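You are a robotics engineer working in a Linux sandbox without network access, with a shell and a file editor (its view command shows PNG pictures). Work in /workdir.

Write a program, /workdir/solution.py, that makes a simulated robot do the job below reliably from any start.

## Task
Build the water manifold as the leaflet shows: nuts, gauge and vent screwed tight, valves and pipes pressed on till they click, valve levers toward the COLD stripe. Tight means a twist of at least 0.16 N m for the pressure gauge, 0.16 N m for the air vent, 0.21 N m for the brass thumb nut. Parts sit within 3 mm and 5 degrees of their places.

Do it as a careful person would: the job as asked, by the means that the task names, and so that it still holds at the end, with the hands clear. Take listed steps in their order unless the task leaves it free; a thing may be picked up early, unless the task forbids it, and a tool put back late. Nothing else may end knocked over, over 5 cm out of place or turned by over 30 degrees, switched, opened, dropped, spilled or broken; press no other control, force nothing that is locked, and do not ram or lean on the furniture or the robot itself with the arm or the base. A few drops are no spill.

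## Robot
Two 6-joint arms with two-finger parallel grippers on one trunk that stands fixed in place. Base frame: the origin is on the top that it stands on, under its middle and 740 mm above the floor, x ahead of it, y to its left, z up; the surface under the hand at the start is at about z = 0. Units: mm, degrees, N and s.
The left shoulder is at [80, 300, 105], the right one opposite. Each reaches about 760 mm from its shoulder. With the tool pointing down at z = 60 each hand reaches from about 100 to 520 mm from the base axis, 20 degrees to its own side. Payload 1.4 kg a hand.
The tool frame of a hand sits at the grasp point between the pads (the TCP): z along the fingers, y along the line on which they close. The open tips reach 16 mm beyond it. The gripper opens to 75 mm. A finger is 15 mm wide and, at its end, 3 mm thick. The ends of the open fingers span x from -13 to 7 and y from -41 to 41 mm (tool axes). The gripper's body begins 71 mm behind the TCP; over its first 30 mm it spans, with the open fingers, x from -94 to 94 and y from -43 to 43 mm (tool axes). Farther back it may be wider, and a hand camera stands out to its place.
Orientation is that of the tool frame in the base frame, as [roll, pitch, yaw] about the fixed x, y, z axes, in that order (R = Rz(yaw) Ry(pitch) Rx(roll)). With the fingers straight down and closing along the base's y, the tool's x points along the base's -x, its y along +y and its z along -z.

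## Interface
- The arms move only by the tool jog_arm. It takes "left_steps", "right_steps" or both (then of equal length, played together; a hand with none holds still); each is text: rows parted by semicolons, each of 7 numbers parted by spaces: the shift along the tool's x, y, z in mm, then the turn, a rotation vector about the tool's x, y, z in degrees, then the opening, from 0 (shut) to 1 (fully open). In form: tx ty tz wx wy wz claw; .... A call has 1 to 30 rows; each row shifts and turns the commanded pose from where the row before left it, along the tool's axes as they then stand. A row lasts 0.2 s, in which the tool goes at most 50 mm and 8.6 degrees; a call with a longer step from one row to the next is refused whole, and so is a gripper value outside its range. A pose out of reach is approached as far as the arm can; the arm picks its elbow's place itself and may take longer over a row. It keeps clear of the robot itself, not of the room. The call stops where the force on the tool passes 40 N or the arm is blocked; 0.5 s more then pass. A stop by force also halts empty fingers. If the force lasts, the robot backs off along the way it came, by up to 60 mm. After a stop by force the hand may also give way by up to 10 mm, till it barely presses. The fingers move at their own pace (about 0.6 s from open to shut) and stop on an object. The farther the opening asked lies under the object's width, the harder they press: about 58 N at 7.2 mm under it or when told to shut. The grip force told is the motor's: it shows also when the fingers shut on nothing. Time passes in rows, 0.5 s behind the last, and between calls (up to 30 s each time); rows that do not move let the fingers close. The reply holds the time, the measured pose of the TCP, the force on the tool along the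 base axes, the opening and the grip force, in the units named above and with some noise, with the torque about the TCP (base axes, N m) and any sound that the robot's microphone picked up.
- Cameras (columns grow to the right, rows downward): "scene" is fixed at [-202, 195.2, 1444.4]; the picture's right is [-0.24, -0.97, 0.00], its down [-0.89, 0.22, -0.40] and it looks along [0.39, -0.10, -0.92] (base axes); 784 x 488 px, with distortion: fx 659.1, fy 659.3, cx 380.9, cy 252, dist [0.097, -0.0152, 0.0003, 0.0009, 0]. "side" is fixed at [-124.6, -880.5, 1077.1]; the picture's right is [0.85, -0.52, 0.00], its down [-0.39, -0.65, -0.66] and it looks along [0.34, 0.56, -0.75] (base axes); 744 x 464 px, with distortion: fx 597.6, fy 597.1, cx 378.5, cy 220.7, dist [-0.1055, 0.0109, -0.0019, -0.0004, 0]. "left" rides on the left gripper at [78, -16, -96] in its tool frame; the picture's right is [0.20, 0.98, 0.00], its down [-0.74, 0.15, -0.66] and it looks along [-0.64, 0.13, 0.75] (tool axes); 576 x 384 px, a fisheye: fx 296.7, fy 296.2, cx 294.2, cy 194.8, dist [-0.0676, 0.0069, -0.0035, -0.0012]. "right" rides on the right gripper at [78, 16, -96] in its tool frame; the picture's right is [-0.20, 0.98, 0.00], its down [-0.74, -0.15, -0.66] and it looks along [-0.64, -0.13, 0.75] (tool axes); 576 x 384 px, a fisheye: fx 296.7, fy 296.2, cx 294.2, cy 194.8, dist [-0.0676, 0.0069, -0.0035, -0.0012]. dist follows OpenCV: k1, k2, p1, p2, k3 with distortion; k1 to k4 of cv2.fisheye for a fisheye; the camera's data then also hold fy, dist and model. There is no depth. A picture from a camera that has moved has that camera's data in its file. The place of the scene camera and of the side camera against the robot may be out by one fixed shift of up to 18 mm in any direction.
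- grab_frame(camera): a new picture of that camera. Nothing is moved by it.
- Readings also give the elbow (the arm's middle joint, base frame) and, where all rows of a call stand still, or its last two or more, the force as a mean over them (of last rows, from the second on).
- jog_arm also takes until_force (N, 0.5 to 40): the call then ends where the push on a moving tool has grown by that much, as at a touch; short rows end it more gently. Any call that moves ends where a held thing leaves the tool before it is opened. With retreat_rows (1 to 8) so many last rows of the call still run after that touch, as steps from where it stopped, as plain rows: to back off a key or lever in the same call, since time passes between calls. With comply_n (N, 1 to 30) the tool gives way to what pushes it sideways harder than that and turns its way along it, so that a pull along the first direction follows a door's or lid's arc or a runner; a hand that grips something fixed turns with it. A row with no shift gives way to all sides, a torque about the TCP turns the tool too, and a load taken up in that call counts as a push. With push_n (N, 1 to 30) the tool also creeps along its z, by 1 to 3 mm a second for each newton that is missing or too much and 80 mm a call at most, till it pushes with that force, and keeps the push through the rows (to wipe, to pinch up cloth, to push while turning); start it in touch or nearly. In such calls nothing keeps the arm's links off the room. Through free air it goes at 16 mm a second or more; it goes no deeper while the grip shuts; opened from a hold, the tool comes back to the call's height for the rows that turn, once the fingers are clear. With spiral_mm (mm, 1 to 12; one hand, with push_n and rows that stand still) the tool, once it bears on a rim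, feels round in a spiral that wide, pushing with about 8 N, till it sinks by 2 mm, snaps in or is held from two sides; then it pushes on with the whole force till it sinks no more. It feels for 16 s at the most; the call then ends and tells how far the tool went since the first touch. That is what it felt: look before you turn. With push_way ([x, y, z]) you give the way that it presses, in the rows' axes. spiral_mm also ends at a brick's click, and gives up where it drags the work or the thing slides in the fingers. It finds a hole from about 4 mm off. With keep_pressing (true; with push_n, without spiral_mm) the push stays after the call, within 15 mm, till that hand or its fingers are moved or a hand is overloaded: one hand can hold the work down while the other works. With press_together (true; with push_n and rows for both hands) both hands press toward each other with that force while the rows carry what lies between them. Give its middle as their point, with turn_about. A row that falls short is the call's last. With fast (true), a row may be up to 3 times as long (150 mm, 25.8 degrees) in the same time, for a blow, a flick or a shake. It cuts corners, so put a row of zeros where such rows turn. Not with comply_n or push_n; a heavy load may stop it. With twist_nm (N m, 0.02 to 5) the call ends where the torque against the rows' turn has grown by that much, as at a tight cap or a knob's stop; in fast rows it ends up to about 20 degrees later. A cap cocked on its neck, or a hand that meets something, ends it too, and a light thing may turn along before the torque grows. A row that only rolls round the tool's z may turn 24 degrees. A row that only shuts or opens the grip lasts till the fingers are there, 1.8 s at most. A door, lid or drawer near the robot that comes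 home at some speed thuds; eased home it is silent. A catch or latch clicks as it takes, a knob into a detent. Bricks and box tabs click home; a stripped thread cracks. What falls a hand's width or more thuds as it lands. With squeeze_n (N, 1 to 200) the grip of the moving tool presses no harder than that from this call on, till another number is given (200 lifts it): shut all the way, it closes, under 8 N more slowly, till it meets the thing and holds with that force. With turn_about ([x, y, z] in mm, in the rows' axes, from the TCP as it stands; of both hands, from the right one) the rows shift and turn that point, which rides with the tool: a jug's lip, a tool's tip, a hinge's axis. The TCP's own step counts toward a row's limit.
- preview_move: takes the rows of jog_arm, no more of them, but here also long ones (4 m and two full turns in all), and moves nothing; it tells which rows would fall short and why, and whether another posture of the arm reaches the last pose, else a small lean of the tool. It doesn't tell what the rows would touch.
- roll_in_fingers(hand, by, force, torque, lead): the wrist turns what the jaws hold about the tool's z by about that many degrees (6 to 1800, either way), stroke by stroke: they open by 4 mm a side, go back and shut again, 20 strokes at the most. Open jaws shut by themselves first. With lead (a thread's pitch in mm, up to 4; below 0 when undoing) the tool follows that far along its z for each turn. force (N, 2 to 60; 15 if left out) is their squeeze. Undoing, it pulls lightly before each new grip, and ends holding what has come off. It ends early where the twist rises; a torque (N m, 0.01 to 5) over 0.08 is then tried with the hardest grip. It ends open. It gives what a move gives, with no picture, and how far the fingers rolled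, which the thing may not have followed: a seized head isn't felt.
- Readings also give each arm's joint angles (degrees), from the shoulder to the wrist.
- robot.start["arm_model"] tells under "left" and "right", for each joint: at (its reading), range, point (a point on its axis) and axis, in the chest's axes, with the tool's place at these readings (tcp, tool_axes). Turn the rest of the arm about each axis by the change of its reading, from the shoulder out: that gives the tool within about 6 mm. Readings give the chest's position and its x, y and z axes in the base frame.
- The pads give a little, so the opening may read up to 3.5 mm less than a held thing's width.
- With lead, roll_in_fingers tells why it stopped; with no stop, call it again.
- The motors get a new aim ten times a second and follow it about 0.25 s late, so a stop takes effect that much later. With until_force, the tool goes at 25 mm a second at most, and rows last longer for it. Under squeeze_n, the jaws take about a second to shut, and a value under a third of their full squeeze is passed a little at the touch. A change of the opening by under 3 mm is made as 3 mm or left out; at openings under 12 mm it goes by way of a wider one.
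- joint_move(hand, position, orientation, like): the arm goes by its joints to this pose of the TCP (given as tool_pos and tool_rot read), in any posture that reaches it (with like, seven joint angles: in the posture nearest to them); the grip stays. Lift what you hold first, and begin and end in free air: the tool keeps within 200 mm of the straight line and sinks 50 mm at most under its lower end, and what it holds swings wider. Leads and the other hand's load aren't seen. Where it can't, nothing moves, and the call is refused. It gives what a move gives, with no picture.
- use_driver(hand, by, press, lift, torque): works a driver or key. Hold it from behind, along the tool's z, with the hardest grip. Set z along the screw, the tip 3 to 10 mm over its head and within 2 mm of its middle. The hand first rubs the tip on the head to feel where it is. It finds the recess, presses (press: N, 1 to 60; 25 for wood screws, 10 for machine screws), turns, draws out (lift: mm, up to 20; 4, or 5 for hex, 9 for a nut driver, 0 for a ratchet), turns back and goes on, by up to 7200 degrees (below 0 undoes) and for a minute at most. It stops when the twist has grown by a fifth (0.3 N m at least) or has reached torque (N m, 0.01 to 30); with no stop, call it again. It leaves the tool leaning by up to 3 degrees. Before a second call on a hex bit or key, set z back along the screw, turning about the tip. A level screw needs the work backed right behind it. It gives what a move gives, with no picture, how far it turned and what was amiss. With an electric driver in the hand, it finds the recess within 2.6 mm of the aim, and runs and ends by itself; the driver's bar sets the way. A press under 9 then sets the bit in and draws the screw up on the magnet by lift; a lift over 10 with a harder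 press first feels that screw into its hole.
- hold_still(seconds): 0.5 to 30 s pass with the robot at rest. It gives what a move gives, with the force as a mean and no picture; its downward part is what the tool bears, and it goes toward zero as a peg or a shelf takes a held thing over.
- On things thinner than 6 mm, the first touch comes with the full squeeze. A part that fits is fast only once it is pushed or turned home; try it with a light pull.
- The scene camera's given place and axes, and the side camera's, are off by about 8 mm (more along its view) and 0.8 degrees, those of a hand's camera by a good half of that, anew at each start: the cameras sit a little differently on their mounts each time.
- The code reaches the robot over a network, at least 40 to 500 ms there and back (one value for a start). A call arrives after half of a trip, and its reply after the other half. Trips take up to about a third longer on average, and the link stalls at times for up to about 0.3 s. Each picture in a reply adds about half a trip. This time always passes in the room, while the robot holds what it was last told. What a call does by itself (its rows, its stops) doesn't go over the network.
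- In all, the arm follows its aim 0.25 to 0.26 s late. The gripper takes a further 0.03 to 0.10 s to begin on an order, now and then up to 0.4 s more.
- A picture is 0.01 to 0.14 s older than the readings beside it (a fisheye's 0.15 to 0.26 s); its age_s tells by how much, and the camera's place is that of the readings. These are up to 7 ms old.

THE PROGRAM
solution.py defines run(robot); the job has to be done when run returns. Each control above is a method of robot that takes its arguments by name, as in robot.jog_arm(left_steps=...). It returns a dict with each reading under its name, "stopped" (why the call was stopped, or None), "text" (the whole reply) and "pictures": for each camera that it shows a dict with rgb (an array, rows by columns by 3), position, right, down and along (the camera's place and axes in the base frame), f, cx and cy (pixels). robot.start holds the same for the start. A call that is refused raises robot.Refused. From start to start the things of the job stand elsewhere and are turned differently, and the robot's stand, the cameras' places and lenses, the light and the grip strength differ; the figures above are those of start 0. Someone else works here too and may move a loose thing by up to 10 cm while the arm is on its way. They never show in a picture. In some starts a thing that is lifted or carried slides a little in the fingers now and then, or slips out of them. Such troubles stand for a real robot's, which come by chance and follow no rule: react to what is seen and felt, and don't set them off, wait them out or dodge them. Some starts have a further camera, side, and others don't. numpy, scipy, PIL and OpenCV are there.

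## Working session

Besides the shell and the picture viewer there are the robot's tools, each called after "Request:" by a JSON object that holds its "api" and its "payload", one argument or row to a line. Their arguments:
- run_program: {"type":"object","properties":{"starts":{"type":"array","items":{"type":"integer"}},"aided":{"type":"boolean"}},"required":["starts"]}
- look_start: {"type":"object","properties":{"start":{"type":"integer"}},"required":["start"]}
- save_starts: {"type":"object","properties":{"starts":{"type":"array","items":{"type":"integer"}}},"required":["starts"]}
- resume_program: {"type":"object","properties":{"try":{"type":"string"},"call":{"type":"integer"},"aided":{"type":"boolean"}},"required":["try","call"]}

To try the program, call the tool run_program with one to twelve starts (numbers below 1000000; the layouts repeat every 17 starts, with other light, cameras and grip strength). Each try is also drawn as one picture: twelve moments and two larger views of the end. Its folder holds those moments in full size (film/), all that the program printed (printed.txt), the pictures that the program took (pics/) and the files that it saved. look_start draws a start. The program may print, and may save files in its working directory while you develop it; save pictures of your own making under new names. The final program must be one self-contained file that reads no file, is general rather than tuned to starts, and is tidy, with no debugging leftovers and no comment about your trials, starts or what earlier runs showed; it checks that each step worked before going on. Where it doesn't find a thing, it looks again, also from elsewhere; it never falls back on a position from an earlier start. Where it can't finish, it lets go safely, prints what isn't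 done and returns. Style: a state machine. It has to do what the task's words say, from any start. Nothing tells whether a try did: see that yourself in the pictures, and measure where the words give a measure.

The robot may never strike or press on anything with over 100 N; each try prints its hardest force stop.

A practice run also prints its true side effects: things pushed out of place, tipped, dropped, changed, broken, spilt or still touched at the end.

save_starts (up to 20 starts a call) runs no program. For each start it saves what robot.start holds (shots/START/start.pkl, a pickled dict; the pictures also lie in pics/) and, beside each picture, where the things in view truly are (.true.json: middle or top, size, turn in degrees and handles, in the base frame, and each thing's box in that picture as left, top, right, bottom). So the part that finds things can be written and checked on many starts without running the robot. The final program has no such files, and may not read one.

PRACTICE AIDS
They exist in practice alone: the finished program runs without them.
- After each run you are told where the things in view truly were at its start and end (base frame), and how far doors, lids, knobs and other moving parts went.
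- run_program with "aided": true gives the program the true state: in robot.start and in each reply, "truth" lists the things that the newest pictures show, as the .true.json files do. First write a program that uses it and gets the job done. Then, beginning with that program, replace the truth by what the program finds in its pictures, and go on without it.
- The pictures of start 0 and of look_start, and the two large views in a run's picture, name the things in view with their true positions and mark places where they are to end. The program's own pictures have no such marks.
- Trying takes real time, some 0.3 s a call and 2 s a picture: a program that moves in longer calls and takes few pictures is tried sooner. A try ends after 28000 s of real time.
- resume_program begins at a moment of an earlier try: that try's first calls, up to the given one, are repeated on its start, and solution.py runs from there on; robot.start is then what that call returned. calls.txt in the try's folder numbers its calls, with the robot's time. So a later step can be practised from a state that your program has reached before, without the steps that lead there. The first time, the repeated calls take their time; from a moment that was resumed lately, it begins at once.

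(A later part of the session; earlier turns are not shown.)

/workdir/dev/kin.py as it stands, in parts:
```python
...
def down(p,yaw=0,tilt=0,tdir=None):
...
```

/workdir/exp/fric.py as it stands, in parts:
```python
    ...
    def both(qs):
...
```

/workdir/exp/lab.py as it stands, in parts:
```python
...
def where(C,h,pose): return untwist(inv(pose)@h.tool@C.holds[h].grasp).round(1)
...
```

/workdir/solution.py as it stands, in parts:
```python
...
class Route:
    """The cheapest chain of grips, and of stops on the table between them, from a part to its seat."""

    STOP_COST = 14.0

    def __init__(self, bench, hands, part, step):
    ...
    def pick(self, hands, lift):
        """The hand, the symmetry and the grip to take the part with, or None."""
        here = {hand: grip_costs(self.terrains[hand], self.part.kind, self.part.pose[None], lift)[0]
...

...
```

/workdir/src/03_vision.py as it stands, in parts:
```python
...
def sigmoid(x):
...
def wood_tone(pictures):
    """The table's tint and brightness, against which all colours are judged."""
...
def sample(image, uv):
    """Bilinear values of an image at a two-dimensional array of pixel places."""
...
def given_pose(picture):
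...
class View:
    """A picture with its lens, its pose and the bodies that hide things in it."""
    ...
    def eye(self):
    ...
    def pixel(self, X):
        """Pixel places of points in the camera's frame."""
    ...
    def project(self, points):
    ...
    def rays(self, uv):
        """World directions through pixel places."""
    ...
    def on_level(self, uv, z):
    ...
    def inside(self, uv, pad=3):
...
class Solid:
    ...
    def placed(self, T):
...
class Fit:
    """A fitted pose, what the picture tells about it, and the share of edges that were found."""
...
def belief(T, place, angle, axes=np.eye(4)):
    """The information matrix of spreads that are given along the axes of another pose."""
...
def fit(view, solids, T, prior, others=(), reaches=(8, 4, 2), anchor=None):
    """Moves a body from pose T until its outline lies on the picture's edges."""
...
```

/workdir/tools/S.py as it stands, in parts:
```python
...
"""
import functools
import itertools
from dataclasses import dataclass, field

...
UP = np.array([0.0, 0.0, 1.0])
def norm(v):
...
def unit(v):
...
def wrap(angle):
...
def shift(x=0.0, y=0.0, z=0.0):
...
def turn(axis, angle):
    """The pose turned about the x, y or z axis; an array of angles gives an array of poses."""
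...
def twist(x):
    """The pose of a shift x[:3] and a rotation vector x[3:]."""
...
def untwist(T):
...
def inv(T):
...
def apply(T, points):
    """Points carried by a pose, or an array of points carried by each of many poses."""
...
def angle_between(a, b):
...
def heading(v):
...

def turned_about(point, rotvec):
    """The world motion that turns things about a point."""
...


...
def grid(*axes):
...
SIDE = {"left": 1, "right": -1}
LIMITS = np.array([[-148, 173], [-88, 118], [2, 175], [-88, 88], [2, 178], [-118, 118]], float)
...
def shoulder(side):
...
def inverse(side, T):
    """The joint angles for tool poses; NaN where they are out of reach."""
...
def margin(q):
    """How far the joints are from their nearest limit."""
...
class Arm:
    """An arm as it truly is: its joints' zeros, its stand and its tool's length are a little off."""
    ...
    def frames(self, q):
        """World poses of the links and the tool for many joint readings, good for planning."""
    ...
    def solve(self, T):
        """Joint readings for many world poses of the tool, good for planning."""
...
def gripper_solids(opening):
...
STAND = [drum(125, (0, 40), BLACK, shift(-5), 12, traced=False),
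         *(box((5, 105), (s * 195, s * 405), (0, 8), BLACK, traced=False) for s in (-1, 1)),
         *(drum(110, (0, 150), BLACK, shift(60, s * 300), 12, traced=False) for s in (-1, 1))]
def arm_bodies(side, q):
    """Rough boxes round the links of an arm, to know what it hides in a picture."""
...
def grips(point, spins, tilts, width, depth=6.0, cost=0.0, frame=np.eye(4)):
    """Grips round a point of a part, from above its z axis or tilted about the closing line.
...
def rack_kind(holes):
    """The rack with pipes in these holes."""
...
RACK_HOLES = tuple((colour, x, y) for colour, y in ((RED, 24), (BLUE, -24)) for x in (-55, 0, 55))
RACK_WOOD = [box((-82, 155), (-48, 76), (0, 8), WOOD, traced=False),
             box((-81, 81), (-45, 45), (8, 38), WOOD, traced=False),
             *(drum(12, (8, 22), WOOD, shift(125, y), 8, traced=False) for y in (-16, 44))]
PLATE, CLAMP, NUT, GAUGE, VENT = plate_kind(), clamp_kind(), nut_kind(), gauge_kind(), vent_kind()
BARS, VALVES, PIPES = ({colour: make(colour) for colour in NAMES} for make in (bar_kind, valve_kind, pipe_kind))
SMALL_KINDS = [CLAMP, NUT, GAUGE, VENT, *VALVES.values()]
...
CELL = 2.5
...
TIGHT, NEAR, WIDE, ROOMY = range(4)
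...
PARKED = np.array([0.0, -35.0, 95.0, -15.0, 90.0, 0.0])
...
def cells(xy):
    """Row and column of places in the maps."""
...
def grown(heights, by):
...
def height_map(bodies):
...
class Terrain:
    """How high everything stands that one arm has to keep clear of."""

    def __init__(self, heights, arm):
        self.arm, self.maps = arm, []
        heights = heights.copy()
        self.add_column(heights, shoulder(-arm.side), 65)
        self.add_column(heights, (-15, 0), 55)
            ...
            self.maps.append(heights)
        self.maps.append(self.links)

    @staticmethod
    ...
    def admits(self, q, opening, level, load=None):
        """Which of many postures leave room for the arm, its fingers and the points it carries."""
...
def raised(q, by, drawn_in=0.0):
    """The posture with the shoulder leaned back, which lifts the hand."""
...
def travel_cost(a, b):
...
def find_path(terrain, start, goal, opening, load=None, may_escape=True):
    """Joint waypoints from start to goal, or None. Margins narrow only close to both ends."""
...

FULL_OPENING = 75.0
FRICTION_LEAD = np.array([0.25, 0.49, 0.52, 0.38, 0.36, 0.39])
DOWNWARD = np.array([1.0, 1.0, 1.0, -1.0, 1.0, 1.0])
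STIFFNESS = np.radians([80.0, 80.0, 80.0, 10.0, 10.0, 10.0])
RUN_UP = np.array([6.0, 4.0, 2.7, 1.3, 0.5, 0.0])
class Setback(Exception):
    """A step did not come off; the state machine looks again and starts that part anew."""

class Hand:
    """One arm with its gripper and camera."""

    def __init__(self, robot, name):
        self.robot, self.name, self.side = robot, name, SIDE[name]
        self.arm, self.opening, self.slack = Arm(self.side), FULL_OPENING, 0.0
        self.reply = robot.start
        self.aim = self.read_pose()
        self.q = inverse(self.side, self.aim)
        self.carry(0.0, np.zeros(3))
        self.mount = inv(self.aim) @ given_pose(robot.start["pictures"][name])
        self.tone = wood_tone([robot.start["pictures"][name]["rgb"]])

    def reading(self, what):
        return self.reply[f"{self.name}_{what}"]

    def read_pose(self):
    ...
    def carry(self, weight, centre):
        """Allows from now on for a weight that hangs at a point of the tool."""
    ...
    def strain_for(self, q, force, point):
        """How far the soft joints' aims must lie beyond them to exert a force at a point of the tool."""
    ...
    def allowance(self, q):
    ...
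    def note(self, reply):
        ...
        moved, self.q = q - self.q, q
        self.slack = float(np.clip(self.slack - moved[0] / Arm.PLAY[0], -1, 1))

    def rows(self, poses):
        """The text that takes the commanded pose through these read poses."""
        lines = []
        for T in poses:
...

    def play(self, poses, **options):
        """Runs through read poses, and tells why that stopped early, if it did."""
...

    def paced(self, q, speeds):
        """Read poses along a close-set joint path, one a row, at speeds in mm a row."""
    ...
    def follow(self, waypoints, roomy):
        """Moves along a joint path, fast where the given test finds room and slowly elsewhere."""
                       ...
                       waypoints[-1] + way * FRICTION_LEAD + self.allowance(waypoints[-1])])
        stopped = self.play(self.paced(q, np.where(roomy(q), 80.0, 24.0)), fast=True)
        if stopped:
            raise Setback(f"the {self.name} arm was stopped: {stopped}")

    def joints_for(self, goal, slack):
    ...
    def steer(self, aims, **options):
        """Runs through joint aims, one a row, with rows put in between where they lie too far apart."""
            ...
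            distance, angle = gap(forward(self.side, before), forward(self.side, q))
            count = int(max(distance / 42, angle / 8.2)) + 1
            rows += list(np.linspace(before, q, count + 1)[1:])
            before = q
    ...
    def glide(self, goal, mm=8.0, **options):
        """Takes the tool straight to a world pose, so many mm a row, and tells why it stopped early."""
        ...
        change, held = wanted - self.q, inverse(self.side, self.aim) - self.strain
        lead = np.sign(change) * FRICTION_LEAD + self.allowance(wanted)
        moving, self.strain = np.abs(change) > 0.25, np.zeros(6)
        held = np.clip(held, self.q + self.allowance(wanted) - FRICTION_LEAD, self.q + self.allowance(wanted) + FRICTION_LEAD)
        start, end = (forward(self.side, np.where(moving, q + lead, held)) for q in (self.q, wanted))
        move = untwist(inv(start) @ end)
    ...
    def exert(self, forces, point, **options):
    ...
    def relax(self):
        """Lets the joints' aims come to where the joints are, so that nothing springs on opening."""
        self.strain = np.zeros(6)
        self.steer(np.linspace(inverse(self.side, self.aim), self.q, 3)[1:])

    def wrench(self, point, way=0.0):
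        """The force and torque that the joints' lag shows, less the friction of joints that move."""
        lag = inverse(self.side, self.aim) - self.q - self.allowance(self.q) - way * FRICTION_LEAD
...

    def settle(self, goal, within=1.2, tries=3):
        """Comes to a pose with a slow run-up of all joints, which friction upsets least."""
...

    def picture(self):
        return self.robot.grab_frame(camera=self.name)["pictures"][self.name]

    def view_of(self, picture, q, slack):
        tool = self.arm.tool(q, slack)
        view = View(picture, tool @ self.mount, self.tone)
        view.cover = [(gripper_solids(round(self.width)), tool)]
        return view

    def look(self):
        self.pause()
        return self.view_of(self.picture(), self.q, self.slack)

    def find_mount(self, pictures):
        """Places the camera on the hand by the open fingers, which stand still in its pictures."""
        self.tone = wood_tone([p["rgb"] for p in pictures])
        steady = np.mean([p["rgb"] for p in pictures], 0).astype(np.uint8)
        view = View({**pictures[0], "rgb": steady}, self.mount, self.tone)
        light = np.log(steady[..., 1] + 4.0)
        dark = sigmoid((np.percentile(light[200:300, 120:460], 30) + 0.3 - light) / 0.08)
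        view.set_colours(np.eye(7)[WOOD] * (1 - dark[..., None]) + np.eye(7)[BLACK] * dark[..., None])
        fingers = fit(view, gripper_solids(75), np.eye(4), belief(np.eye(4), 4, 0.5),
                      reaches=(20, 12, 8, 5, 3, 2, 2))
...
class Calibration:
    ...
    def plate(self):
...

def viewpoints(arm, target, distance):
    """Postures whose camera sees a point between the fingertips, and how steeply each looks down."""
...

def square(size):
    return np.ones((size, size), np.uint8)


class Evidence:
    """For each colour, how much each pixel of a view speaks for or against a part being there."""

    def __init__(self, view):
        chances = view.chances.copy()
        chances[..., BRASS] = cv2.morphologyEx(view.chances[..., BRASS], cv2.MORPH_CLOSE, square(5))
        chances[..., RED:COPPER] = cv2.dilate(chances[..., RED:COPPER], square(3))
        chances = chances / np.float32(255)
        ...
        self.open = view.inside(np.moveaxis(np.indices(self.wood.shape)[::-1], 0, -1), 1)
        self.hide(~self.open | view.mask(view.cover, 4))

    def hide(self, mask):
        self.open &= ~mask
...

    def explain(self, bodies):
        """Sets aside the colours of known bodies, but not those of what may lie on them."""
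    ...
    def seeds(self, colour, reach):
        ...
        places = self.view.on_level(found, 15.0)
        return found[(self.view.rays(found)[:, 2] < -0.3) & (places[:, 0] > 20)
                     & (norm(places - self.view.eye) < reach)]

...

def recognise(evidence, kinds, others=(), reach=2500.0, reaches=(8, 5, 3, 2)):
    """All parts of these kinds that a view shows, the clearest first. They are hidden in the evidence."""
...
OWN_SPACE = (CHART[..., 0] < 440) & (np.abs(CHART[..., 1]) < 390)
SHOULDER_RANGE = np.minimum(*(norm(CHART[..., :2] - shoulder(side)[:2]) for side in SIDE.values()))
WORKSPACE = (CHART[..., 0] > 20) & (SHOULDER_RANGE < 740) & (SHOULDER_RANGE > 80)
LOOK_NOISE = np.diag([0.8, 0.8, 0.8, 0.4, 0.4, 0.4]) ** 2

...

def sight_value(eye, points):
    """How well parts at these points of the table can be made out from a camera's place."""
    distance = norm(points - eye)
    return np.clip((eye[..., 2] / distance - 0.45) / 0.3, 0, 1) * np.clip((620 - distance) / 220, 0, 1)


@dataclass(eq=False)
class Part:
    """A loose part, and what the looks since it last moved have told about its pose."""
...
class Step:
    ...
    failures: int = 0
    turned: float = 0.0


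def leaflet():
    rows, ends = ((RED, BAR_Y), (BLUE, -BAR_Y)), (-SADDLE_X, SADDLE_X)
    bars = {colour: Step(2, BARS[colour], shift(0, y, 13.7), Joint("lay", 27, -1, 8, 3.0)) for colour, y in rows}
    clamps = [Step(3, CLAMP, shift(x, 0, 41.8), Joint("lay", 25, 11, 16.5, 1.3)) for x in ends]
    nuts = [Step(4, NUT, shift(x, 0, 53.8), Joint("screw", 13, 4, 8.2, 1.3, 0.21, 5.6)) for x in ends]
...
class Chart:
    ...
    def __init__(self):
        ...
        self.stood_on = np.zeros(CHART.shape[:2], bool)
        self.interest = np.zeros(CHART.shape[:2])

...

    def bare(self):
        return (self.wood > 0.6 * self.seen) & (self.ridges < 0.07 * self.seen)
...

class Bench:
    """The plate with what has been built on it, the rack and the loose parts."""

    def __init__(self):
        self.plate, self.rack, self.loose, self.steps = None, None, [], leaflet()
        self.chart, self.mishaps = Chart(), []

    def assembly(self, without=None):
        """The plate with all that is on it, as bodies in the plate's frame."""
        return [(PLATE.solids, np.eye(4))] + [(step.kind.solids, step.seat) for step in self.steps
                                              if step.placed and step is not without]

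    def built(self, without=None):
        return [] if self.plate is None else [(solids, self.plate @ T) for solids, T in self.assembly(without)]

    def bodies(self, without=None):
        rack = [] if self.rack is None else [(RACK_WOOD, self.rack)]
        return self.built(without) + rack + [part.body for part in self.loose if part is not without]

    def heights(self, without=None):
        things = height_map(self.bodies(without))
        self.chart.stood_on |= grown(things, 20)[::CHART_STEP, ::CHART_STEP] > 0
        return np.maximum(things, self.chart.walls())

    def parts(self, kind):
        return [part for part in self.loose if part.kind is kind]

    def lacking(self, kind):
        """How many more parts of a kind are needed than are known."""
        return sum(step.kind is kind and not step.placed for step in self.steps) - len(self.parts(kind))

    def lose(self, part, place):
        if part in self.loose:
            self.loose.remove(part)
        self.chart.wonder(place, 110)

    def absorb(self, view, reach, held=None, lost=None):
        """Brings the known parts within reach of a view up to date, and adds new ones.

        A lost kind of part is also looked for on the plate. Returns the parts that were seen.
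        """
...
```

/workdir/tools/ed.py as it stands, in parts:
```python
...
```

```bash
cd /workdir/tools && python - <<'E'
from ed import *
sub('01','import functools\nimport itertools\n','import enum\nimport functools\nimport itertools\nimport time\n')
# ---- terrain
sub('05','''    """How high everything stands that one arm has to keep clear of."""

    def __init__(self, heights, arm):''','''    """How high everything stands that one arm has to keep clear of.

    Long ways are to stay above the floor, for what has not been seen or has been moved since.
    """

    def __init__(self, heights, arm, floor):''')
sub('05','''        self.maps.append(self.links)
''','''        self.maps[WIDE:] = np.maximum(heights, floor), np.maximum(self.links, floor)
''')
# ---- hand
cut('06','class Hand:','    def reading(self','''class Hand:
    """One arm with its gripper and camera."""

    def __init__(self, robot, name):
        self.robot, self.name, self.side = robot, name, SIDE[name]
        self.arm, self.opening, self.slack = Arm(self.side), FULL_OPENING, 0.0
        self.reply, self.rested, self.clicks, self.calibrated = robot.start, True, 0, False
        self.aim = self.read_pose()
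        self.q = inverse(self.side, self.aim)
        self.carry(0.0, np.zeros(3))
        picture = robot.start["pictures"][name]
        self.mount, self.tone = inv(self.aim) @ given_pose(picture), wood_tone([picture["rgb"]])
        self.lens = View(picture, self.mount, self.tone)
        self.blind = self.lens.mask([(gripper_solids(75), np.eye(4))], 6)

''')
sub('06','''        self.slack = float(np.clip(self.slack - moved[0] / Arm.PLAY[0], -1, 1))
''','''        self.slack = float(np.clip(self.slack - moved[0] / Arm.PLAY[0], -1, 1))
        heard = reply["text"].partition("heard:")[2].partition("\\n")[0]
        self.clicks += "snap" in heard or "click" in heard
''')
cut('06','    def play(self','    def paced(self','''    def play(self, poses, rest=False, **options):
        """Runs through read poses, and tells why that stopped early, if it did."""
        poses, self.rested = [*poses, *[poses[-1]] * 2 * rest], False
        for first in range(0, len(poses), 30):
            before = self.aim
            try:
                steps = {f"{self.name}_steps": self.rows(poses[first:first + 30])}
                self.note(self.robot.jog_arm(**steps, **options))
            except self.robot.Refused as refusal:
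                self.aim = before
                raise Setback(f"a move of the {self.name} arm was refused") from refusal
            if self.reply["stopped"]:
                self.aim, self.strain = self.read_pose(), np.zeros(6)
                return self.reply["stopped"]
        self.rested = rest
        return None

    def set_opening(self, opening):
        self.opening = opening
        self.play([self.aim], squeeze_n=FULL_SQUEEZE)

''')
sub('06','FULL_OPENING = 75.0\n','FULL_OPENING, FULL_SQUEEZE = 75, 200\n')
sub('06','''        stopped = self.play(self.paced(q, np.where(roomy(q), 80.0, 24.0)), fast=True)
        if stopped:
            raise Setback(f"the {self.name} arm was stopped: {stopped}")
''','''        self.strain = np.zeros(6)
        stopped = self.play(self.paced(q, np.where(roomy(q), 80.0, 24.0)), rest=True, fast=True)
        if stopped or travel_cost(self.q, waypoints[-1]) > 45:
            raise Setback(f"the {self.name} arm did not get there: {stopped or 'it fell short'}")
''')
sub('06','''            count = int(max(distance / 42, angle / 8.2)) + 1
''','''            count = int(max(distance / 42, angle / 8.2) / (2.5 if options.get("fast") else 1)) + 1
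''')
sub('06','''        lead = np.sign(change) * FRICTION_LEAD + self.allowance(wanted)
        moving, self.strain = np.abs(change) > 0.25, np.zeros(6)
        held = np.clip(held, self.q + self.allowance(wanted) - FRICTION_LEAD, self.q + self.allowance(wanted) + FRICTION_LEAD)
''','''        lead, still = np.sign(change) * FRICTION_LEAD + self.allowance(wanted), self.q + self.allowance(wanted)
        moving, self.strain = np.abs(change) > 0.25, np.zeros(6)
        held = np.clip(held, still - FRICTION_LEAD, still + FRICTION_LEAD)
''')
cut('06','    def wrench(self','    def settle(self','''    def sweep(self, tools, push=0.0, **options):
        """Lets the fingers come to their opening, then runs through world poses, pushing down."""
        q = np.array([self.joints_for(T, 0.0) for T in tools])
        aims = q + np.sign(np.gradient(q, axis=0)) * FRICTION_LEAD + self.droop
        aims += [self.strain_for(posture, -UP * push, np.zeros(3)) for posture in q]
        self.strain = np.zeros(6)
        return self.steer([inverse(self.side, self.aim), *aims[1:], q[-1] + self.droop], **options)

    def wring(self, centre, torque):
        """Bears clockwise on a held thing that turns about the vertical through a point.

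        Tells by what angle it gave way, and how much of the torque the joints still exert.
        """
        before = self.tool
        ahead = np.subtract(*self.arm.solve(np.array([turned_about(centre, -UP) @ before, before])))
        slack = np.sign(ahead) * FRICTION_LEAD + self.droop
        aim = self.q + ahead * torque / (STIFFNESS @ ahead ** 2) + slack
        self.steer([aim])
        return wrap(heading(before[:3, 1]) - heading(self.tool[:3, 1])), STIFFNESS * ahead @ (aim - slack - self.q)

''')
cut('06','    def picture(self','    def find_mount','''    def picture(self):
        if not self.rested:
            self.play([self.aim])
        return self.robot.grab_frame(camera=self.name)["pictures"][self.name]

    def view_of(self, picture, q, slack):
        tool = self.arm.tool(q, slack)
        view = View(picture, tool @ self.mount, self.tone)
        view.cover = [(gripper_solids(round(self.width)), tool), *arm_bodies(self.side, q)[:2]]
        return view

    def coverage(self, q, points):
        """For each of many postures, how well the camera makes out parts at these points."""
        cameras = self.arm.frames(q)[-1] @ self.mount
        uv = self.lens.pixel(apply(inv(cameras), points))
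        shows = self.lens.inside(uv, 20) & (sample(self.blind.astype(np.uint8), uv) == 0)
        return shows * sight_value(cameras[:, None, :3, 3], points)

''')
sub('06','''        self.blind = self.lens.mask([(gripper_solids(75), np.eye(4))], 6)''','''        self.blind = self.lens.mask([(gripper_solids(FULL_OPENING), np.eye(4))], 6).astype(np.uint8)''')
sub('06','sample(self.blind.astype(np.uint8), uv)','sample(self.blind, uv)')
sub('06','gripper_solids(75), np.eye(4), belief','gripper_solids(FULL_OPENING), np.eye(4), belief')
sub('06','''def viewpoints(arm''','''def sight_value(eye, points):
    """How well parts at these points of the table can be made out from a camera's place."""
    distance = norm(points - eye)
    return np.clip((eye[..., 2] / distance - 0.45) / 0.3, 0, 1) * np.clip((620 - distance) / 220, 0, 1)


def viewpoints(arm''')
# ---- recognition
sub('07','''        return found[(self.view.rays(found)[:, 2] < -0.3) & (places[:, 0] > 20)
''','''        return found[(self.view.rays(found)[:, 2] < -0.3) & in_workspace(places)
''')
sub('07','''def square(size):
    return np.ones((size, size), np.uint8)
''','''def square(size):
    return np.ones((size, size), np.uint8)


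def shoulder_range(places):
    return np.minimum(*(norm(places[..., :2] - shoulder(side)[:2]) for side in SIDE.values()))


def in_workspace(places):
    return (places[..., 0] > 20) & (shoulder_range(places) < 740) & (shoulder_range(places) > 80)
''')
sub('07','''def recognise(''','''def fit_plate(view, solids, T):
    """Fits the plate, with what is on it, from a pose that may be a few centimetres off."""
    poses, offsets = T @ turn("z", np.arange(-8, 9, 2.0)), grid(*[np.arange(-48, 49, 4.0)] * 2)
    votes = Evidence(view).weigh(PLATE, poses, offsets, 300)[0]
    i, j = np.unravel_index(votes.argmax(), votes.shape)
    T = shift(*(view.on_level(view.project(T[:3, 3]) + offsets[j], T[2, 3]) - T[:3, 3])) @ poses[i]
    return fit(view, solids, T, belief(T, 30, 6), reaches=(25, 14, 8, 5, 3, 2, 2))


def recognise(''')
sub('01','''def turned_about(''','''def levelled(T):
    """The pose set flat on the table."""
    return shift(*T[:2, 3]) @ turn("z", heading(T[:3, 0]))


def turned_about(''')
# ---- bench
cut('08','SHOULDER_RANGE =','LOOK_NOISE','')
cut('08','def sight_value','@dataclass(eq=False)\nclass Part','')
sub('08','LOOK_NOISE = np','SURE = 0.45\nLOOK_NOISE = np')
sub('08','''    turned: float = 0.0

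''','''    turned: float = 0.0

    @functools.cached_property
    def solids(self):
        return [solid.placed(self.seat) for solid in self.kind.solids]

''')
sub('08','Joint("lay", 27, -1, 8, 3.0)','Joint("lay", 27, 11, 19.5, 2.0)')
sub('08','self.interest = np.zeros(CHART.shape[:2])','self.interest = 1.0 * in_workspace(CHART)')
cut('08','class Bench:',None,'''class Bench:
    """The plate with what has been built on it, the rack and the loose parts."""

    def __init__(self):
        self.plate, self.rack, self.loose, self.steps = None, None, [], leaflet()
        self.chart, self.dropped, self.mishaps = Chart(), set(), []

    def assembly(self, without=None):
        """The solids of the plate and of all that is on it, in the plate's frame."""
        return PLATE.solids + [solid for step in self.steps if step.placed and step is not without
                               for solid in step.solids]

    def built(self, without=None):
        return [] if self.plate is None else [(self.assembly(without), self.plate)]

    def bodies(self, without=()):
        rack = [] if self.rack is None else [(RACK_WOOD, self.rack)]
        return (self.built(*[step for step in self.steps if step in without]) + rack
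                + [part.body for part in self.loose if part not in without])

    def heights(self, without=()):
        """The height map of all but some loose parts or a step."""
        return np.maximum(height_map(self.bodies(without)), self.chart.walls())

    def parts(self, kind):
        return [part for part in self.loose if part.kind is kind]

    def lacking(self, kind, quality=0.0):
        """How many more parts of a kind are needed than have been seen that well."""
        return (sum(step.kind is kind and not step.placed for step in self.steps)
                - sum(part.quality >= quality for part in self.parts(kind)))

    def lose(self, part):
        self.loose.remove(part)
        self.chart.wonder(part.centre, 110)

    def drop(self, kind, place):
        self.dropped.add(kind)
        self.chart.wonder(place, 130)

    def on_plate(self, part):
        return (np.abs(apply(inv(self.plate), part.centre)[:2]) < (185, 95)).all()

    def absorb(self, view, reach):
        """Brings the known parts within reach of a view up to date, adds new ones, and returns both."""
        self.dropped = {kind for kind in self.dropped if self.lacking(kind, SURE) > 0}
        evidence = Evidence(view)
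        if self.dropped or any(self.on_plate(part) and not part.hole for part in self.loose):
            evidence.explain(self.built())
        else:
            evidence.hide(view.mask(self.built(), 3))
        seen, doubted = self.find_rack(evidence, reach), {}
        for part in sorted((part for part in self.loose if not part.hole), key=lambda part: -part.kind.radius):
            if self.on_plate(part):
                evidence.show(view.mask([part.body], 2))
            sighting = Sighting(evidence, part.kind, Fit(part.pose, None))
            if sighting.visible > 0.3 and norm(part.centre - view.eye) < reach + part.kind.radius:
                sighting = examine(evidence, part.kind, part.pose, self.bodies([part]))
                if not sighting.sure:
                    doubted[part] = sighting
                    continue
                part.update(sighting)
                seen.append(part)
            evidence.hide(view.mask([part.body], 3))
        others = self.built() + [part.body for part in seen]
        needed = [step.kind for step in self.steps if not step.placed]
        pipes = [kind for kind in PIPES.values() if kind in self.dropped or kind in (part.kind for part in doubted)]
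        for kinds in (BARS.values(), SMALL_KINDS + pipes):
            for sighting in recognise(evidence, [kind for kind in kinds if kind in needed], others, reach):
                seen += self.admit(sighting, doubted)
        for part, sighting in doubted.items():
            if part in self.loose and part not in seen:
                if sighting.refuted:
                    self.lose(part)
                elif sighting.clear and sighting.quality > 0.6 * part.quality:
                    part.update(sighting)
                    seen.append(part)
        self.chart.note(view, self.bodies())
        self.chart.mark(self.bodies([part for part in self.loose if part.quality < SURE and not part.hole]))
        return [part for part in seen if part in self.loose]

    def admit(self, sighting, doubted):
        """Takes in a newly recognised part, unless one that has been seen better is in its place."""
        rivals = [part for part in self.loose if part.clashes_with(sighting)]
        if any(part.quality > 1.2 * sighting.quality and not (part in doubted and doubted[part].refuted)
               for part in rivals):
            return []
        if any(step.placed and Part(step.kind, self.plate @ step.seat).clashes_with(sighting) for step in self.steps):
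            return []
        part = next((part for part in rivals if part.kind is sighting.kind), Part(sighting.kind, sighting.pose))
        self.loose = [other for other in self.loose if other not in rivals] + [part]
        part.move(sighting.pose, 0.0)
        part.update(sighting)
        return [part]

    def find_rack(self, evidence, reach):
        """Places the rack by the pipes that are still in it, and returns these if they are seen."""
        racked = [part for part in self.loose if part.hole]
        holes = RACK_HOLES if self.rack is None else tuple(sorted(part.hole for part in racked))
        if not holes:
            return []
        kind, view, sighting = rack_kind(holes), evidence.view, None
        others = self.built() + [part.body for part in self.loose if not part.hole]
        if self.rack is not None:
            sighting = Sighting(evidence, kind, Fit(self.rack, None))
            if sighting.visible > 0.4 and norm(self.rack[:3, 3] - view.eye) < reach + 80:
                prior = belief(self.rack, (15, 15, 2), (0.5, 0.5, 2))
                sighting = Sighting(evidence, kind, fit(view, kind.solids, self.rack, prior, others, (10, 6, 3, 2)))
            elif racked[0].quality > 0:
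                evidence.hide(view.mask([part.body for part in racked], 4))
                return []
        if sighting is None or sighting.fit.count == 0 or sighting.share < 0.2:
            if sighting is not None and sighting.fit.count and sighting.refuted and racked[0].quality > 0:
                self.chart.wonder(self.rack[:3, 3], 110)
                for part in racked:
                    part.quality = 0.0
            sighting = next((found for found in recognise(evidence, [kind], others, reach + 80)
                             if found.visible > 0.9), None)
        if sighting is None or not sighting.clear:
            return []
        if self.rack is None:
            racked = [Part(PIPES[hole[0]], sighting.pose, hole=hole) for hole in holes]
            self.loose += racked
        self.rack = shift(z=sighting.pose[2, 3]) @ levelled(sighting.pose)
        for part in racked:
            part.move(self.rack @ shift(*part.hole[1:], 8), max(sighting.quality, SURE))
        evidence.hide(view.mask([part.body for part in racked], 3))
        return racked
''')
sub('08','''    def bare(self):''','''    def mark(self, bodies):
        """Notes that what hides the table here is no wall."""
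        self.stood_on |= grown(height_map(bodies), 20)[::CHART_STEP, ::CHART_STEP] > 0

    def bare(self):''')
sub('07','''    def explain(self, bodies):''','''    def show(self, mask):
        """Counts pixels again whose known bodies are in fact covered by a part."""
        mask = mask & self.uncovered
        self.open |= mask
        self.votes[mask] = self.raw_votes[mask]

    def explain(self, bodies):''')
sub('07','''        self.hide(~self.open | view.mask(view.cover, 4))
''','''        self.hide(~self.open | view.mask(view.cover, 4))
        self.uncovered, self.raw_votes = self.open.copy(), self.votes.copy()
''')
E
cat > /workdir/src/09_planning.py <<'E'


# -------------------------------------------------------------------- choosing grips and stops

NEVER = 1e6
WIDE_GAP, NARROW_GAP = 20, 10
GRIP_SLACK, STOP_COST = 2.0, 16.0
FINGERTIP = np.array([0.5, 0.0, 16.0])


def tilt_of(tools):
    return angle_between(tools[..., :3, 2], -UP)


def top_of(kind, poses):
    return apply(poses, kind.hull)[..., 2].max(-1)


def opening_for(width, room):
    return min(round(width + room), FULL_OPENING)


def lifted(tools, by):
    """Tool poses moved up the way that keeps a part between the fingers."""
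    closing = tools[..., :3, 1]
    way = unit(UP - closing * closing[..., 2:]) * np.asarray(by)[..., None]
    return shift(*np.moveaxis(way, -1, 0)) @ tools


def leaned(arm, tools):
    """Tool poses leaned outward a little, where the arm would not reach them otherwise."""
    poses = tools.reshape(-1, 4, 4).copy()
    across = np.cross(UP, unit((poses[:, :3, 3] - shoulder(arm.side)) * [1, 1, 0]))
    short = np.arange(len(poses))
    for _ in range(4):
        short = short[margin(arm.solve(poses[short])) < 3]
        if len(short):
            poses[short, :3, :3] = (Rotation.from_rotvec(-3.5 * across[short], degrees=True).as_matrix()
                                    @ poses[short, :3, :3])
    return poses.reshape(tools.shape)


def hovering(arm, tools, tops):
    """Poses above tool poses in which the fingertips are clear of parts of these heights."""
    return leaned(arm, lifted(tools, np.clip(tops + 8 - apply(tools, [FINGERTIP])[..., 0, 2], 18, 45)))


def pose_costs(terrain, tools, widths, tops, straight):
    """How awkward it is to open and shut the fingers round parts at many tool poses.

    From there the tool has to rise by the length straight without leaning, and on over the part's top.
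    """
    shape, tools, arm = tools.shape[:-2], tools.reshape(-1, 4, 4), terrain.arm
    costs = np.full(len(tools), NEVER)
    index = np.flatnonzero((tools[:, 2, 2] < -0.4) & (np.abs(tools[:, 2, 1]) < 0.35))
    index = index[margin(arm.solve(tools[index])) > 2.5]
    tools, widths, tops = tools[index], *(np.broadcast_to(each, shape).ravel()[index] for each in (widths, tops))
    q = arm.solve(tools)
    room = np.minimum(margin(q), margin(arm.solve(lifted(tools, straight))))
    reached = (room > 2.5) & (margin(arm.solve(hovering(arm, tools, tops))) > 2.5)
    for width in np.unique(widths):
        k = np.flatnonzero(reached & (widths == width))
        k = k[terrain.admits(q[k], opening_for(width, NARROW_GAP), TIGHT)]
        costs[index[k]] = (8 * ~terrain.admits(q[k], opening_for(width, WIDE_GAP), TIGHT)
                           + 4 * ~terrain.admits(q[k], opening_for(width, WIDE_GAP), NEAR)
                           + 8 * np.exp(-room[k] / 6) + 5 * np.exp((14 - q[k, 2]) / 20)
                           + tilt_of(tools[k]) / 12 + 12 * np.abs(tools[k, 2, 1]))
    return costs.reshape(shape)


def widest_opening(terrain, tool, width, rooms=(WIDE_GAP, 15, NARROW_GAP, 7)):
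    """As wide an opening round a part as its surroundings allow."""
    q = terrain.arm.solve(tool[None])
    return opening_for(width, next((room for room in rooms if terrain.admits(q, opening_for(width, room), TIGHT)[0]),
                                   rooms[-1]))


def longest_arc(terrain, seat, hold, width, top, straight):
    """The longest clockwise sweep of a hold round the axis of a seat: its first angle and its span."""
    angles = np.arange(0, -720, -5.0)
    tools = seat @ turn("z", angles) @ hold
    free = pose_costs(terrain, tools, width, top, straight) < NEVER
    free[1:] &= np.abs(np.diff(terrain.arm.solve(tools)[:, 5])) < 30
    spans = [5.0 * (np.argmin(np.r_[free[first:], False]) - 1) for first in range(72)]
    return angles[np.argmax(spans)], max(spans)


def stop_places(bench, part, heights):
    """How much bare table there is round each place, and some roomy places near the plate and a part."""
    free = (heights[::CHART_STEP, ::CHART_STEP] < 1) & bench.chart.bare()
    room = cv2.distanceTransform(np.pad(free, 1).astype(np.uint8), cv2.DIST_L2, 5)[1:-1, 1:-1] * CHART_STEP * CELL
    merit = np.minimum(room, 100) - 0.12 * norm(CHART - bench.plate[:3, 3]) - 0.04 * norm(CHART - part.centre)
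    reach = shoulder_range(CHART)
    merit[(room < 40) | (reach < 170) | (reach > 480) | (CHART[..., 0] < 90)] = -np.inf
    places = []
    while len(places) < 26 and merit.max() > -np.inf:
        places.append(CHART[np.unravel_index(merit.argmax(), merit.shape)])
        merit[norm(CHART - places[-1]) < 60] = -np.inf
    return room, places


class Route:
    """The cheapest chain of grips, and of stops on the table between them, from a part to its seat.

    A bold route pays no heed to small parts that lie in the fingers' way.
    """

    def __init__(self, bench, hands, part, step, bold=False):
        self.bench, self.hands, self.part, self.kind, self.step = bench, hands, part, part.kind, step
        self.heights = bench.heights([other for other in bench.loose
                                      if other is part or bold and other.kind in SMALL_KINDS])
        self.terrains = {hand: Terrain(self.heights, hand.arm, 0.0) for hand in hands}
        self.seat = bench.plate @ step.seat
        self.finish = {hand: self.seat_costs(hand, self.kind.grips, self.kind.widths).min(0)
                       + self.kind.grip_costs / 2 for hand in hands}
        self.onward, self.stops = dict(self.finish), None

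    def costs(self, hand, poses, holds, widths, straight=8.0):
        """For each pose of the part, each of its symmetries and each hold: how awkward that hold is there."""
        found = [np.zeros((0, len(self.kind.symmetries), len(holds)))]
        batch = max(1, 12000 // (len(self.kind.symmetries) * len(holds)))
        for some in (poses[first:first + batch] for first in range(0, len(poses), batch)):
            tools = some[:, None, None] @ self.kind.symmetries[:, None] @ holds
            found.append(pose_costs(self.terrains[hand], tools, widths, top_of(self.kind, some)[:, None, None],
                                    straight))
            for failed, tool in self.bench.mishaps:
                if failed is hand:
                    found[-1] += 14 * (np.abs((tools - tool)[..., :3, :]) < (0.25, 0.25, 0.25, 15)).all((-1, -2))
        return np.concatenate(found)

    def grip_costs(self, hand, poses, straight=8.0):
        return self.costs(hand, poses, self.kind.grips, self.kind.widths, straight) + self.kind.grip_costs / 2

    def seat_costs(self, hand, holds, widths):
        costs = self.costs(hand, self.seat[None], holds, widths, self.step.joint.entry + 6)[0]
        tilts = tilt_of(self.seat @ self.kind.symmetries[:, None] @ holds)
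        if self.step.joint.way == "screw":
            return np.max([np.roll(costs, k, 0) for k in range(3)], 0) + 0.6 * tilts
        if self.step.joint.way == "press":
            return costs + (0.25 if self.kind.round else 2.0) * np.maximum(tilts - 15, 0)
        return costs

    def add_stops(self):
        """Works out what it costs to go on from each stop, and from each grip by way of up to three stops."""
        room, places = stop_places(self.bench, self.part, self.heights)
        self.stops = np.zeros((0, 2, 4, 4))
        for stop in self.kind.stops:
            yaws = np.arange(0, 1 if self.kind.round and abs(stop[0][2, 2]) > 0.99 else 360, 30)
            moves = np.array([shift(*place) @ turn("z", yaws) for place in places]).reshape(-1, 1, 4, 4)
            self.stops = np.concatenate([self.stops, moves @ np.array(stop)])
        under = tuple(index // CHART_STEP for index in cells(apply(self.stops[:, 0], self.kind.hull)[..., :2]))
        self.stops = self.stops[(room[under] > 22).all(1)]
        toppled = np.abs(self.stops[:, 0] - self.stops[:, 1]).max((1, 2)) > 0.01
        puts = {hand: self.grip_costs(hand, self.stops[:, 0]).min(1) for hand in self.hands}
        takes = {hand: puts[hand].copy() for hand in self.hands}
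        for hand in self.hands:
            takes[hand][toppled] = self.grip_costs(hand, self.stops[toppled, 1]).min(1) + 10
        for _ in range(3):
            self.stop_values = STOP_COST + np.min([(takes[hand] + self.onward[hand]).min(1) for hand in self.hands], 0)
            self.onward = {hand: np.minimum(self.finish[hand],
                                            (puts[hand] + self.stop_values[:, None]).min(0, initial=NEVER))
                           for hand in self.hands}

    def pick(self, busy):
        """The hand, the symmetry and the grip to take the part with, or None."""
        here = {hand: self.grip_costs(hand, self.part.pose[None], draw_of(self.part))[0] + 2 * (hand is not busy)
                for hand in self.hands}
        if min(costs.min() for costs in here.values()) >= NEVER:
            return None
        if min((here[hand] + self.onward[hand]).min() for hand in self.hands) > 2 * STOP_COST:
            self.add_stops()
        totals = np.array([here[hand] + self.onward[hand] for hand in self.hands])
        k, symmetry, grip = np.unravel_index(totals.argmin(), totals.shape)
        return (self.hands[k], self.kind.symmetries[symmetry], grip) if totals.min() < NEVER else None

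    def put(self, hand, grasp, width, seat_allowed=True):
        """Where to take the held part: a stop, or None for its seat, and the symmetry to do that in."""
        hold, symmetries = (inv(grasp) @ shift(z=-GRIP_SLACK))[None], self.kind.symmetries
        direct = self.seat_costs(hand, hold, width)[:, 0] + (0 if seat_allowed else NEVER)
        if direct.min() > 1.6 * STOP_COST and self.stops is None:
            self.add_stops()
        if self.stops is not None and len(self.stops):
            costs = (self.costs(hand, self.stops[:, 0], hold, width)[..., 0]
                     + np.minimum(self.stop_values, NEVER / 2)[:, None])
            if costs.min() < min(direct.min(), NEVER):
                stop, symmetry = np.unravel_index(costs.argmin(), costs.shape)
                return self.stops[stop], symmetries[symmetry]
        if direct.min() >= NEVER:
            raise Setback(f"there is no place to put the {self.kind.name}")
        return None, symmetries[direct.argmin()]


def draw_of(part):
    """How far a part has to be drawn straight up before it is free."""
    return 38.0 if part.hole else 8.0
E
cat > /workdir/src/10_skills.py <<'E'


# ------------------------------------------------------------------- moving, looking, gripping

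SLIDES = np.array([twist([x, 0, z, 0, angle, 0])
                   for x, z, angle in grid(range(-9, 10, 3), range(-6, 16, 3), range(-24, 25, 6))])


@dataclass
class Hold:
    """A part between the fingers of a hand, with its pose in the tool's frame and how well it shows."""
    hand: Hand
    part: Part
    grasp: np.ndarray
    width: float
    score: float = 1.0

    @property
    def pose(self):
        return self.hand.tool @ self.grasp

    @property
    def empty(self):
        return self.hand.width < 0.5 * self.width

    def tool_for(self, pose):
        return pose @ inv(self.grasp)


class Crew:
    """Both hands at the bench. Only one is busy at a time, while the other waits high up."""

    def __init__(self, robot):
        self.robot, self.bench = robot, Bench()
        self.hands = [Hand(robot, name) for name in SIDE]
        self.busy, self.hold, self.floor = self.hands[0], None, 130.0
        self.chance = np.random.default_rng(0)

    def other(self, hand):
        return self.hands[hand is self.hands[0]]

    def terrain(self, hand, without=()):
        return Terrain(self.bench.heights(without), hand.arm, self.floor)

    def load(self, hand):
        return apply(self.hold.grasp, self.hold.part.kind.hull) if self.hold and self.hold.hand is hand else None

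    def go(self, hand, q, opening=None):
        """Takes an arm to a posture by a free way, where its fingers are to have the given opening."""
        if q is not PARKED:
            self.park(self.other(hand))
            self.busy = hand
        terrain, load = self.terrain(hand), self.load(hand)
        if opening is not None and (terrain.admits(hand.q[None], opening, NEAR)[0] or opening < hand.opening):
            hand.opening = opening
        width = round(hand.width) if load is not None else hand.opening
        path = find_path(terrain, hand.q, q, width, load)
        if path is None:
            raise Setback(f"the {hand.name} arm has no free way")
        hand.follow(path, lambda postures: terrain.admits(postures, width, ROOMY, load))
        if opening is not None and hand.opening != opening:
            hand.set_opening(opening)

    def park(self, hand):
        if np.abs(hand.q - PARKED).max() > 8:
            self.go(hand, PARKED)

    def go_above(self, hand, tool, opening=None):
        """Goes to just short of a pose that is to be reached with a run-up."""
        q = hand.joints_for(tool, -1.0) - DOWNWARD * FRICTION_LEAD * RUN_UP[0]
        self.go(hand, np.clip(q, LIMITS[:, 0] + 1.5, LIMITS[:, 1] - 1.5), opening)

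    def go_and_face(self, hands, target, distances, steepness, bearing=None):
        """Points the camera of the first of these hands that can at a target, and returns that hand."""
        heights = self.bench.heights()
        for distance, hand in itertools.product(distances, hands):
            q, steep = viewpoints(hand.arm, target, distance)
            load, terrain = self.load(hand), Terrain(heights, hand.arm, self.floor)
            ok = terrain.admits(q, FULL_OPENING, WIDE, load) & (margin(q) > 4) & (steep < 62)
            if ok.any():
                q, eyes = q[ok], (hand.arm.frames(q[ok])[-1] @ hand.mount)[:, :3, 3]
                sight = target + unit(eyes - target)[:, None] * np.arange(40, 160, 10)[:, None]
                cost = (8 * np.abs(steep[ok] - steepness) + 0.1 * travel_cost(q, hand.q)
                        + 400 * (heights[cells(sight[..., :2])] > sight[..., 2]).any(1))
                if bearing is not None:
                    cost += 4 * np.abs(wrap(heading(target - eyes) - heading(target - shoulder(hand.side)) - bearing))
                self.go(hand, q[cost.argmin()], FULL_OPENING if load is None else None)
                return hand
        return None

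    def go_exploring(self):
        """Takes a camera to where it sees most of what is of interest. Returns its hand, if there is any such."""
        chart, heights, best = self.bench.chart, self.bench.heights(), (1.2, None, None)
        interest = cv2.blur(chart.interest * (heights[::CHART_STEP, ::CHART_STEP] < 170), (4, 4))[::4, ::4]
        points, weights = CHART[::4, ::4][interest > 0.04], interest[interest > 0.04] ** 1.5
        for hand in self.hands if len(points) else ():
            q = np.vstack([self.chance.uniform([-110, -40, 30, 0, 30, -115], [110, 50, 140, 86, 150, 115], (2500, 6)),
                           viewpoints(hand.arm, points[weights.argmax()], 300)[0][::3]])
            q = q[Terrain(heights, hand.arm, self.floor).admits(q, FULL_OPENING, ROOMY)][-900:]
            if len(q):
                gains = hand.coverage(q, points) @ weights
                gains /= 1 + travel_cost(q, hand.q) / 3000 + 0.5 * (hand is not self.busy)
                best = max(best, (gains.max(), hand, q[gains.argmax()]), key=lambda option: option[0])
        _, hand, q = best
        if hand is not None:
            chart.interest *= 1 - 0.5 * np.vstack([hand.coverage(q[None], row) for row in CHART])
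            self.go(hand, q, FULL_OPENING)
        return hand

    def overview(self, picture):
        """The view of the fixed camera, in which the robot is left out."""
        view = View(picture, given_pose(picture), wood_tone([picture["rgb"]]))
        view.cover = [(STAND, np.eye(4))] + [body for hand in self.hands for body in arm_bodies(hand.side, hand.q)]
        return view

    def view_of(self, hand, picture, q, slack):
        view = hand.view_of(picture, q, slack)
        view.cover += [(STAND, np.eye(4)), *arm_bodies(-hand.side, PARKED)]
        return view

    def look(self, hand):
        """A new view from a hand's camera, in which a part that the hand holds has been found anew."""
        view = self.view_of(hand, hand.picture(), hand.q, hand.slack)
        if self.load(hand) is not None:
            self.feel(view)
            view.cover.append((self.hold.part.kind.solids, self.hold.pose))
        return view

    def feel(self, view):
        """Measures how the held part sits between the fingers, where it may have slid."""
        hold, kind, tool = self.hold, self.hold.part.kind, self.hold.hand.tool
        if hold.empty:
            raise Setback(f"the {kind.name} has slipped out")
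        others = self.bench.bodies()

        def fitted(pose):
            lever = np.eye(6)
            lever[:3, 3:] = np.radians(np.cross(np.eye(3), apply(inv(pose), tool[:3, 3])).T)
            prior = lever.T @ belief(pose, (2.0, 0.6, 2.0), (1.5, 2.0, 1.5), tool) @ lever
            return fit(view, kind.solids, pose, prior, others, (12, 7, 4, 2, 2))

        found = fitted(hold.pose)
        if found.score < min(hold.score - 0.08, 0.55):
            poses = tool @ SLIDES @ hold.grasp
            votes = Evidence(view).weigh(kind, poses)[0][:, 0]
            slid = max((fitted(pose) for pose in poses[np.argsort(-votes)[:9:3]]), key=lambda each: each.score)
            found = slid if slid.score > found.score + 0.08 else found
        hold.grasp, hold.score = inv(tool) @ found.pose, found.score

    def take(self, hand, part, grip, terrain):
        """From just above a part, goes down, shuts the fingers on it and lifts it."""
        kind, width = part.kind, part.kind.widths[grip]
        tool = part.pose @ kind.grips[grip]
        above = hovering(hand.arm, tool, top_of(kind, part.pose))
        hand.opening = widest_opening(terrain, tool, width)
        hand.settle(above, 2.0, 2)
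        blocked = hand.glide(tool) or hand.tool[2, 3] - tool[2, 3] > 5
        off = untwist(inv(hand.tool) @ tool) * [1, 0, 1, 0, 1, 0]
        if not blocked:
            hand.set_opening(0)
        if blocked or not -5 < hand.width - width < 4:
            self.bench.mishaps.append((hand, tool))
            part.quality = 0.0
            self.withdraw(hand, widest_opening(terrain, tool, max(width, hand.width * (not blocked))), above)
            raise Setback(f"the fingers did not get hold of the {kind.name}")
        self.bench.loose.remove(part)
        self.hold = Hold(hand, part, twist(off) @ inv(kind.grips[grip]), hand.width)
        hand.carry(kind.weight, apply(self.hold.grasp, kind.middle))
        clear = lifted(tool, draw_of(part)) if part.hole else above
        part.hole = None
        if hand.glide(clear, 12, rest=True):
            raise Setback(f"the {kind.name} does not come up")

    def withdraw(self, hand, opening, above):
        """Opens the fingers gently and lifts them clear."""
        hand.relax()
        hand.set_opening(opening)
        hand.carry(0.0, np.zeros(3))
        hand.glide(above, 10, rest=True)

    def release(self, without=()):
        """Lets go of the held part where it is."""
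        hand, kind, width, pose = self.hold.hand, self.hold.part.kind, self.hold.width, self.hold.pose
        self.hold = None
        opening = widest_opening(self.terrain(hand, without), lifted(hand.tool, GRIP_SLACK), width)
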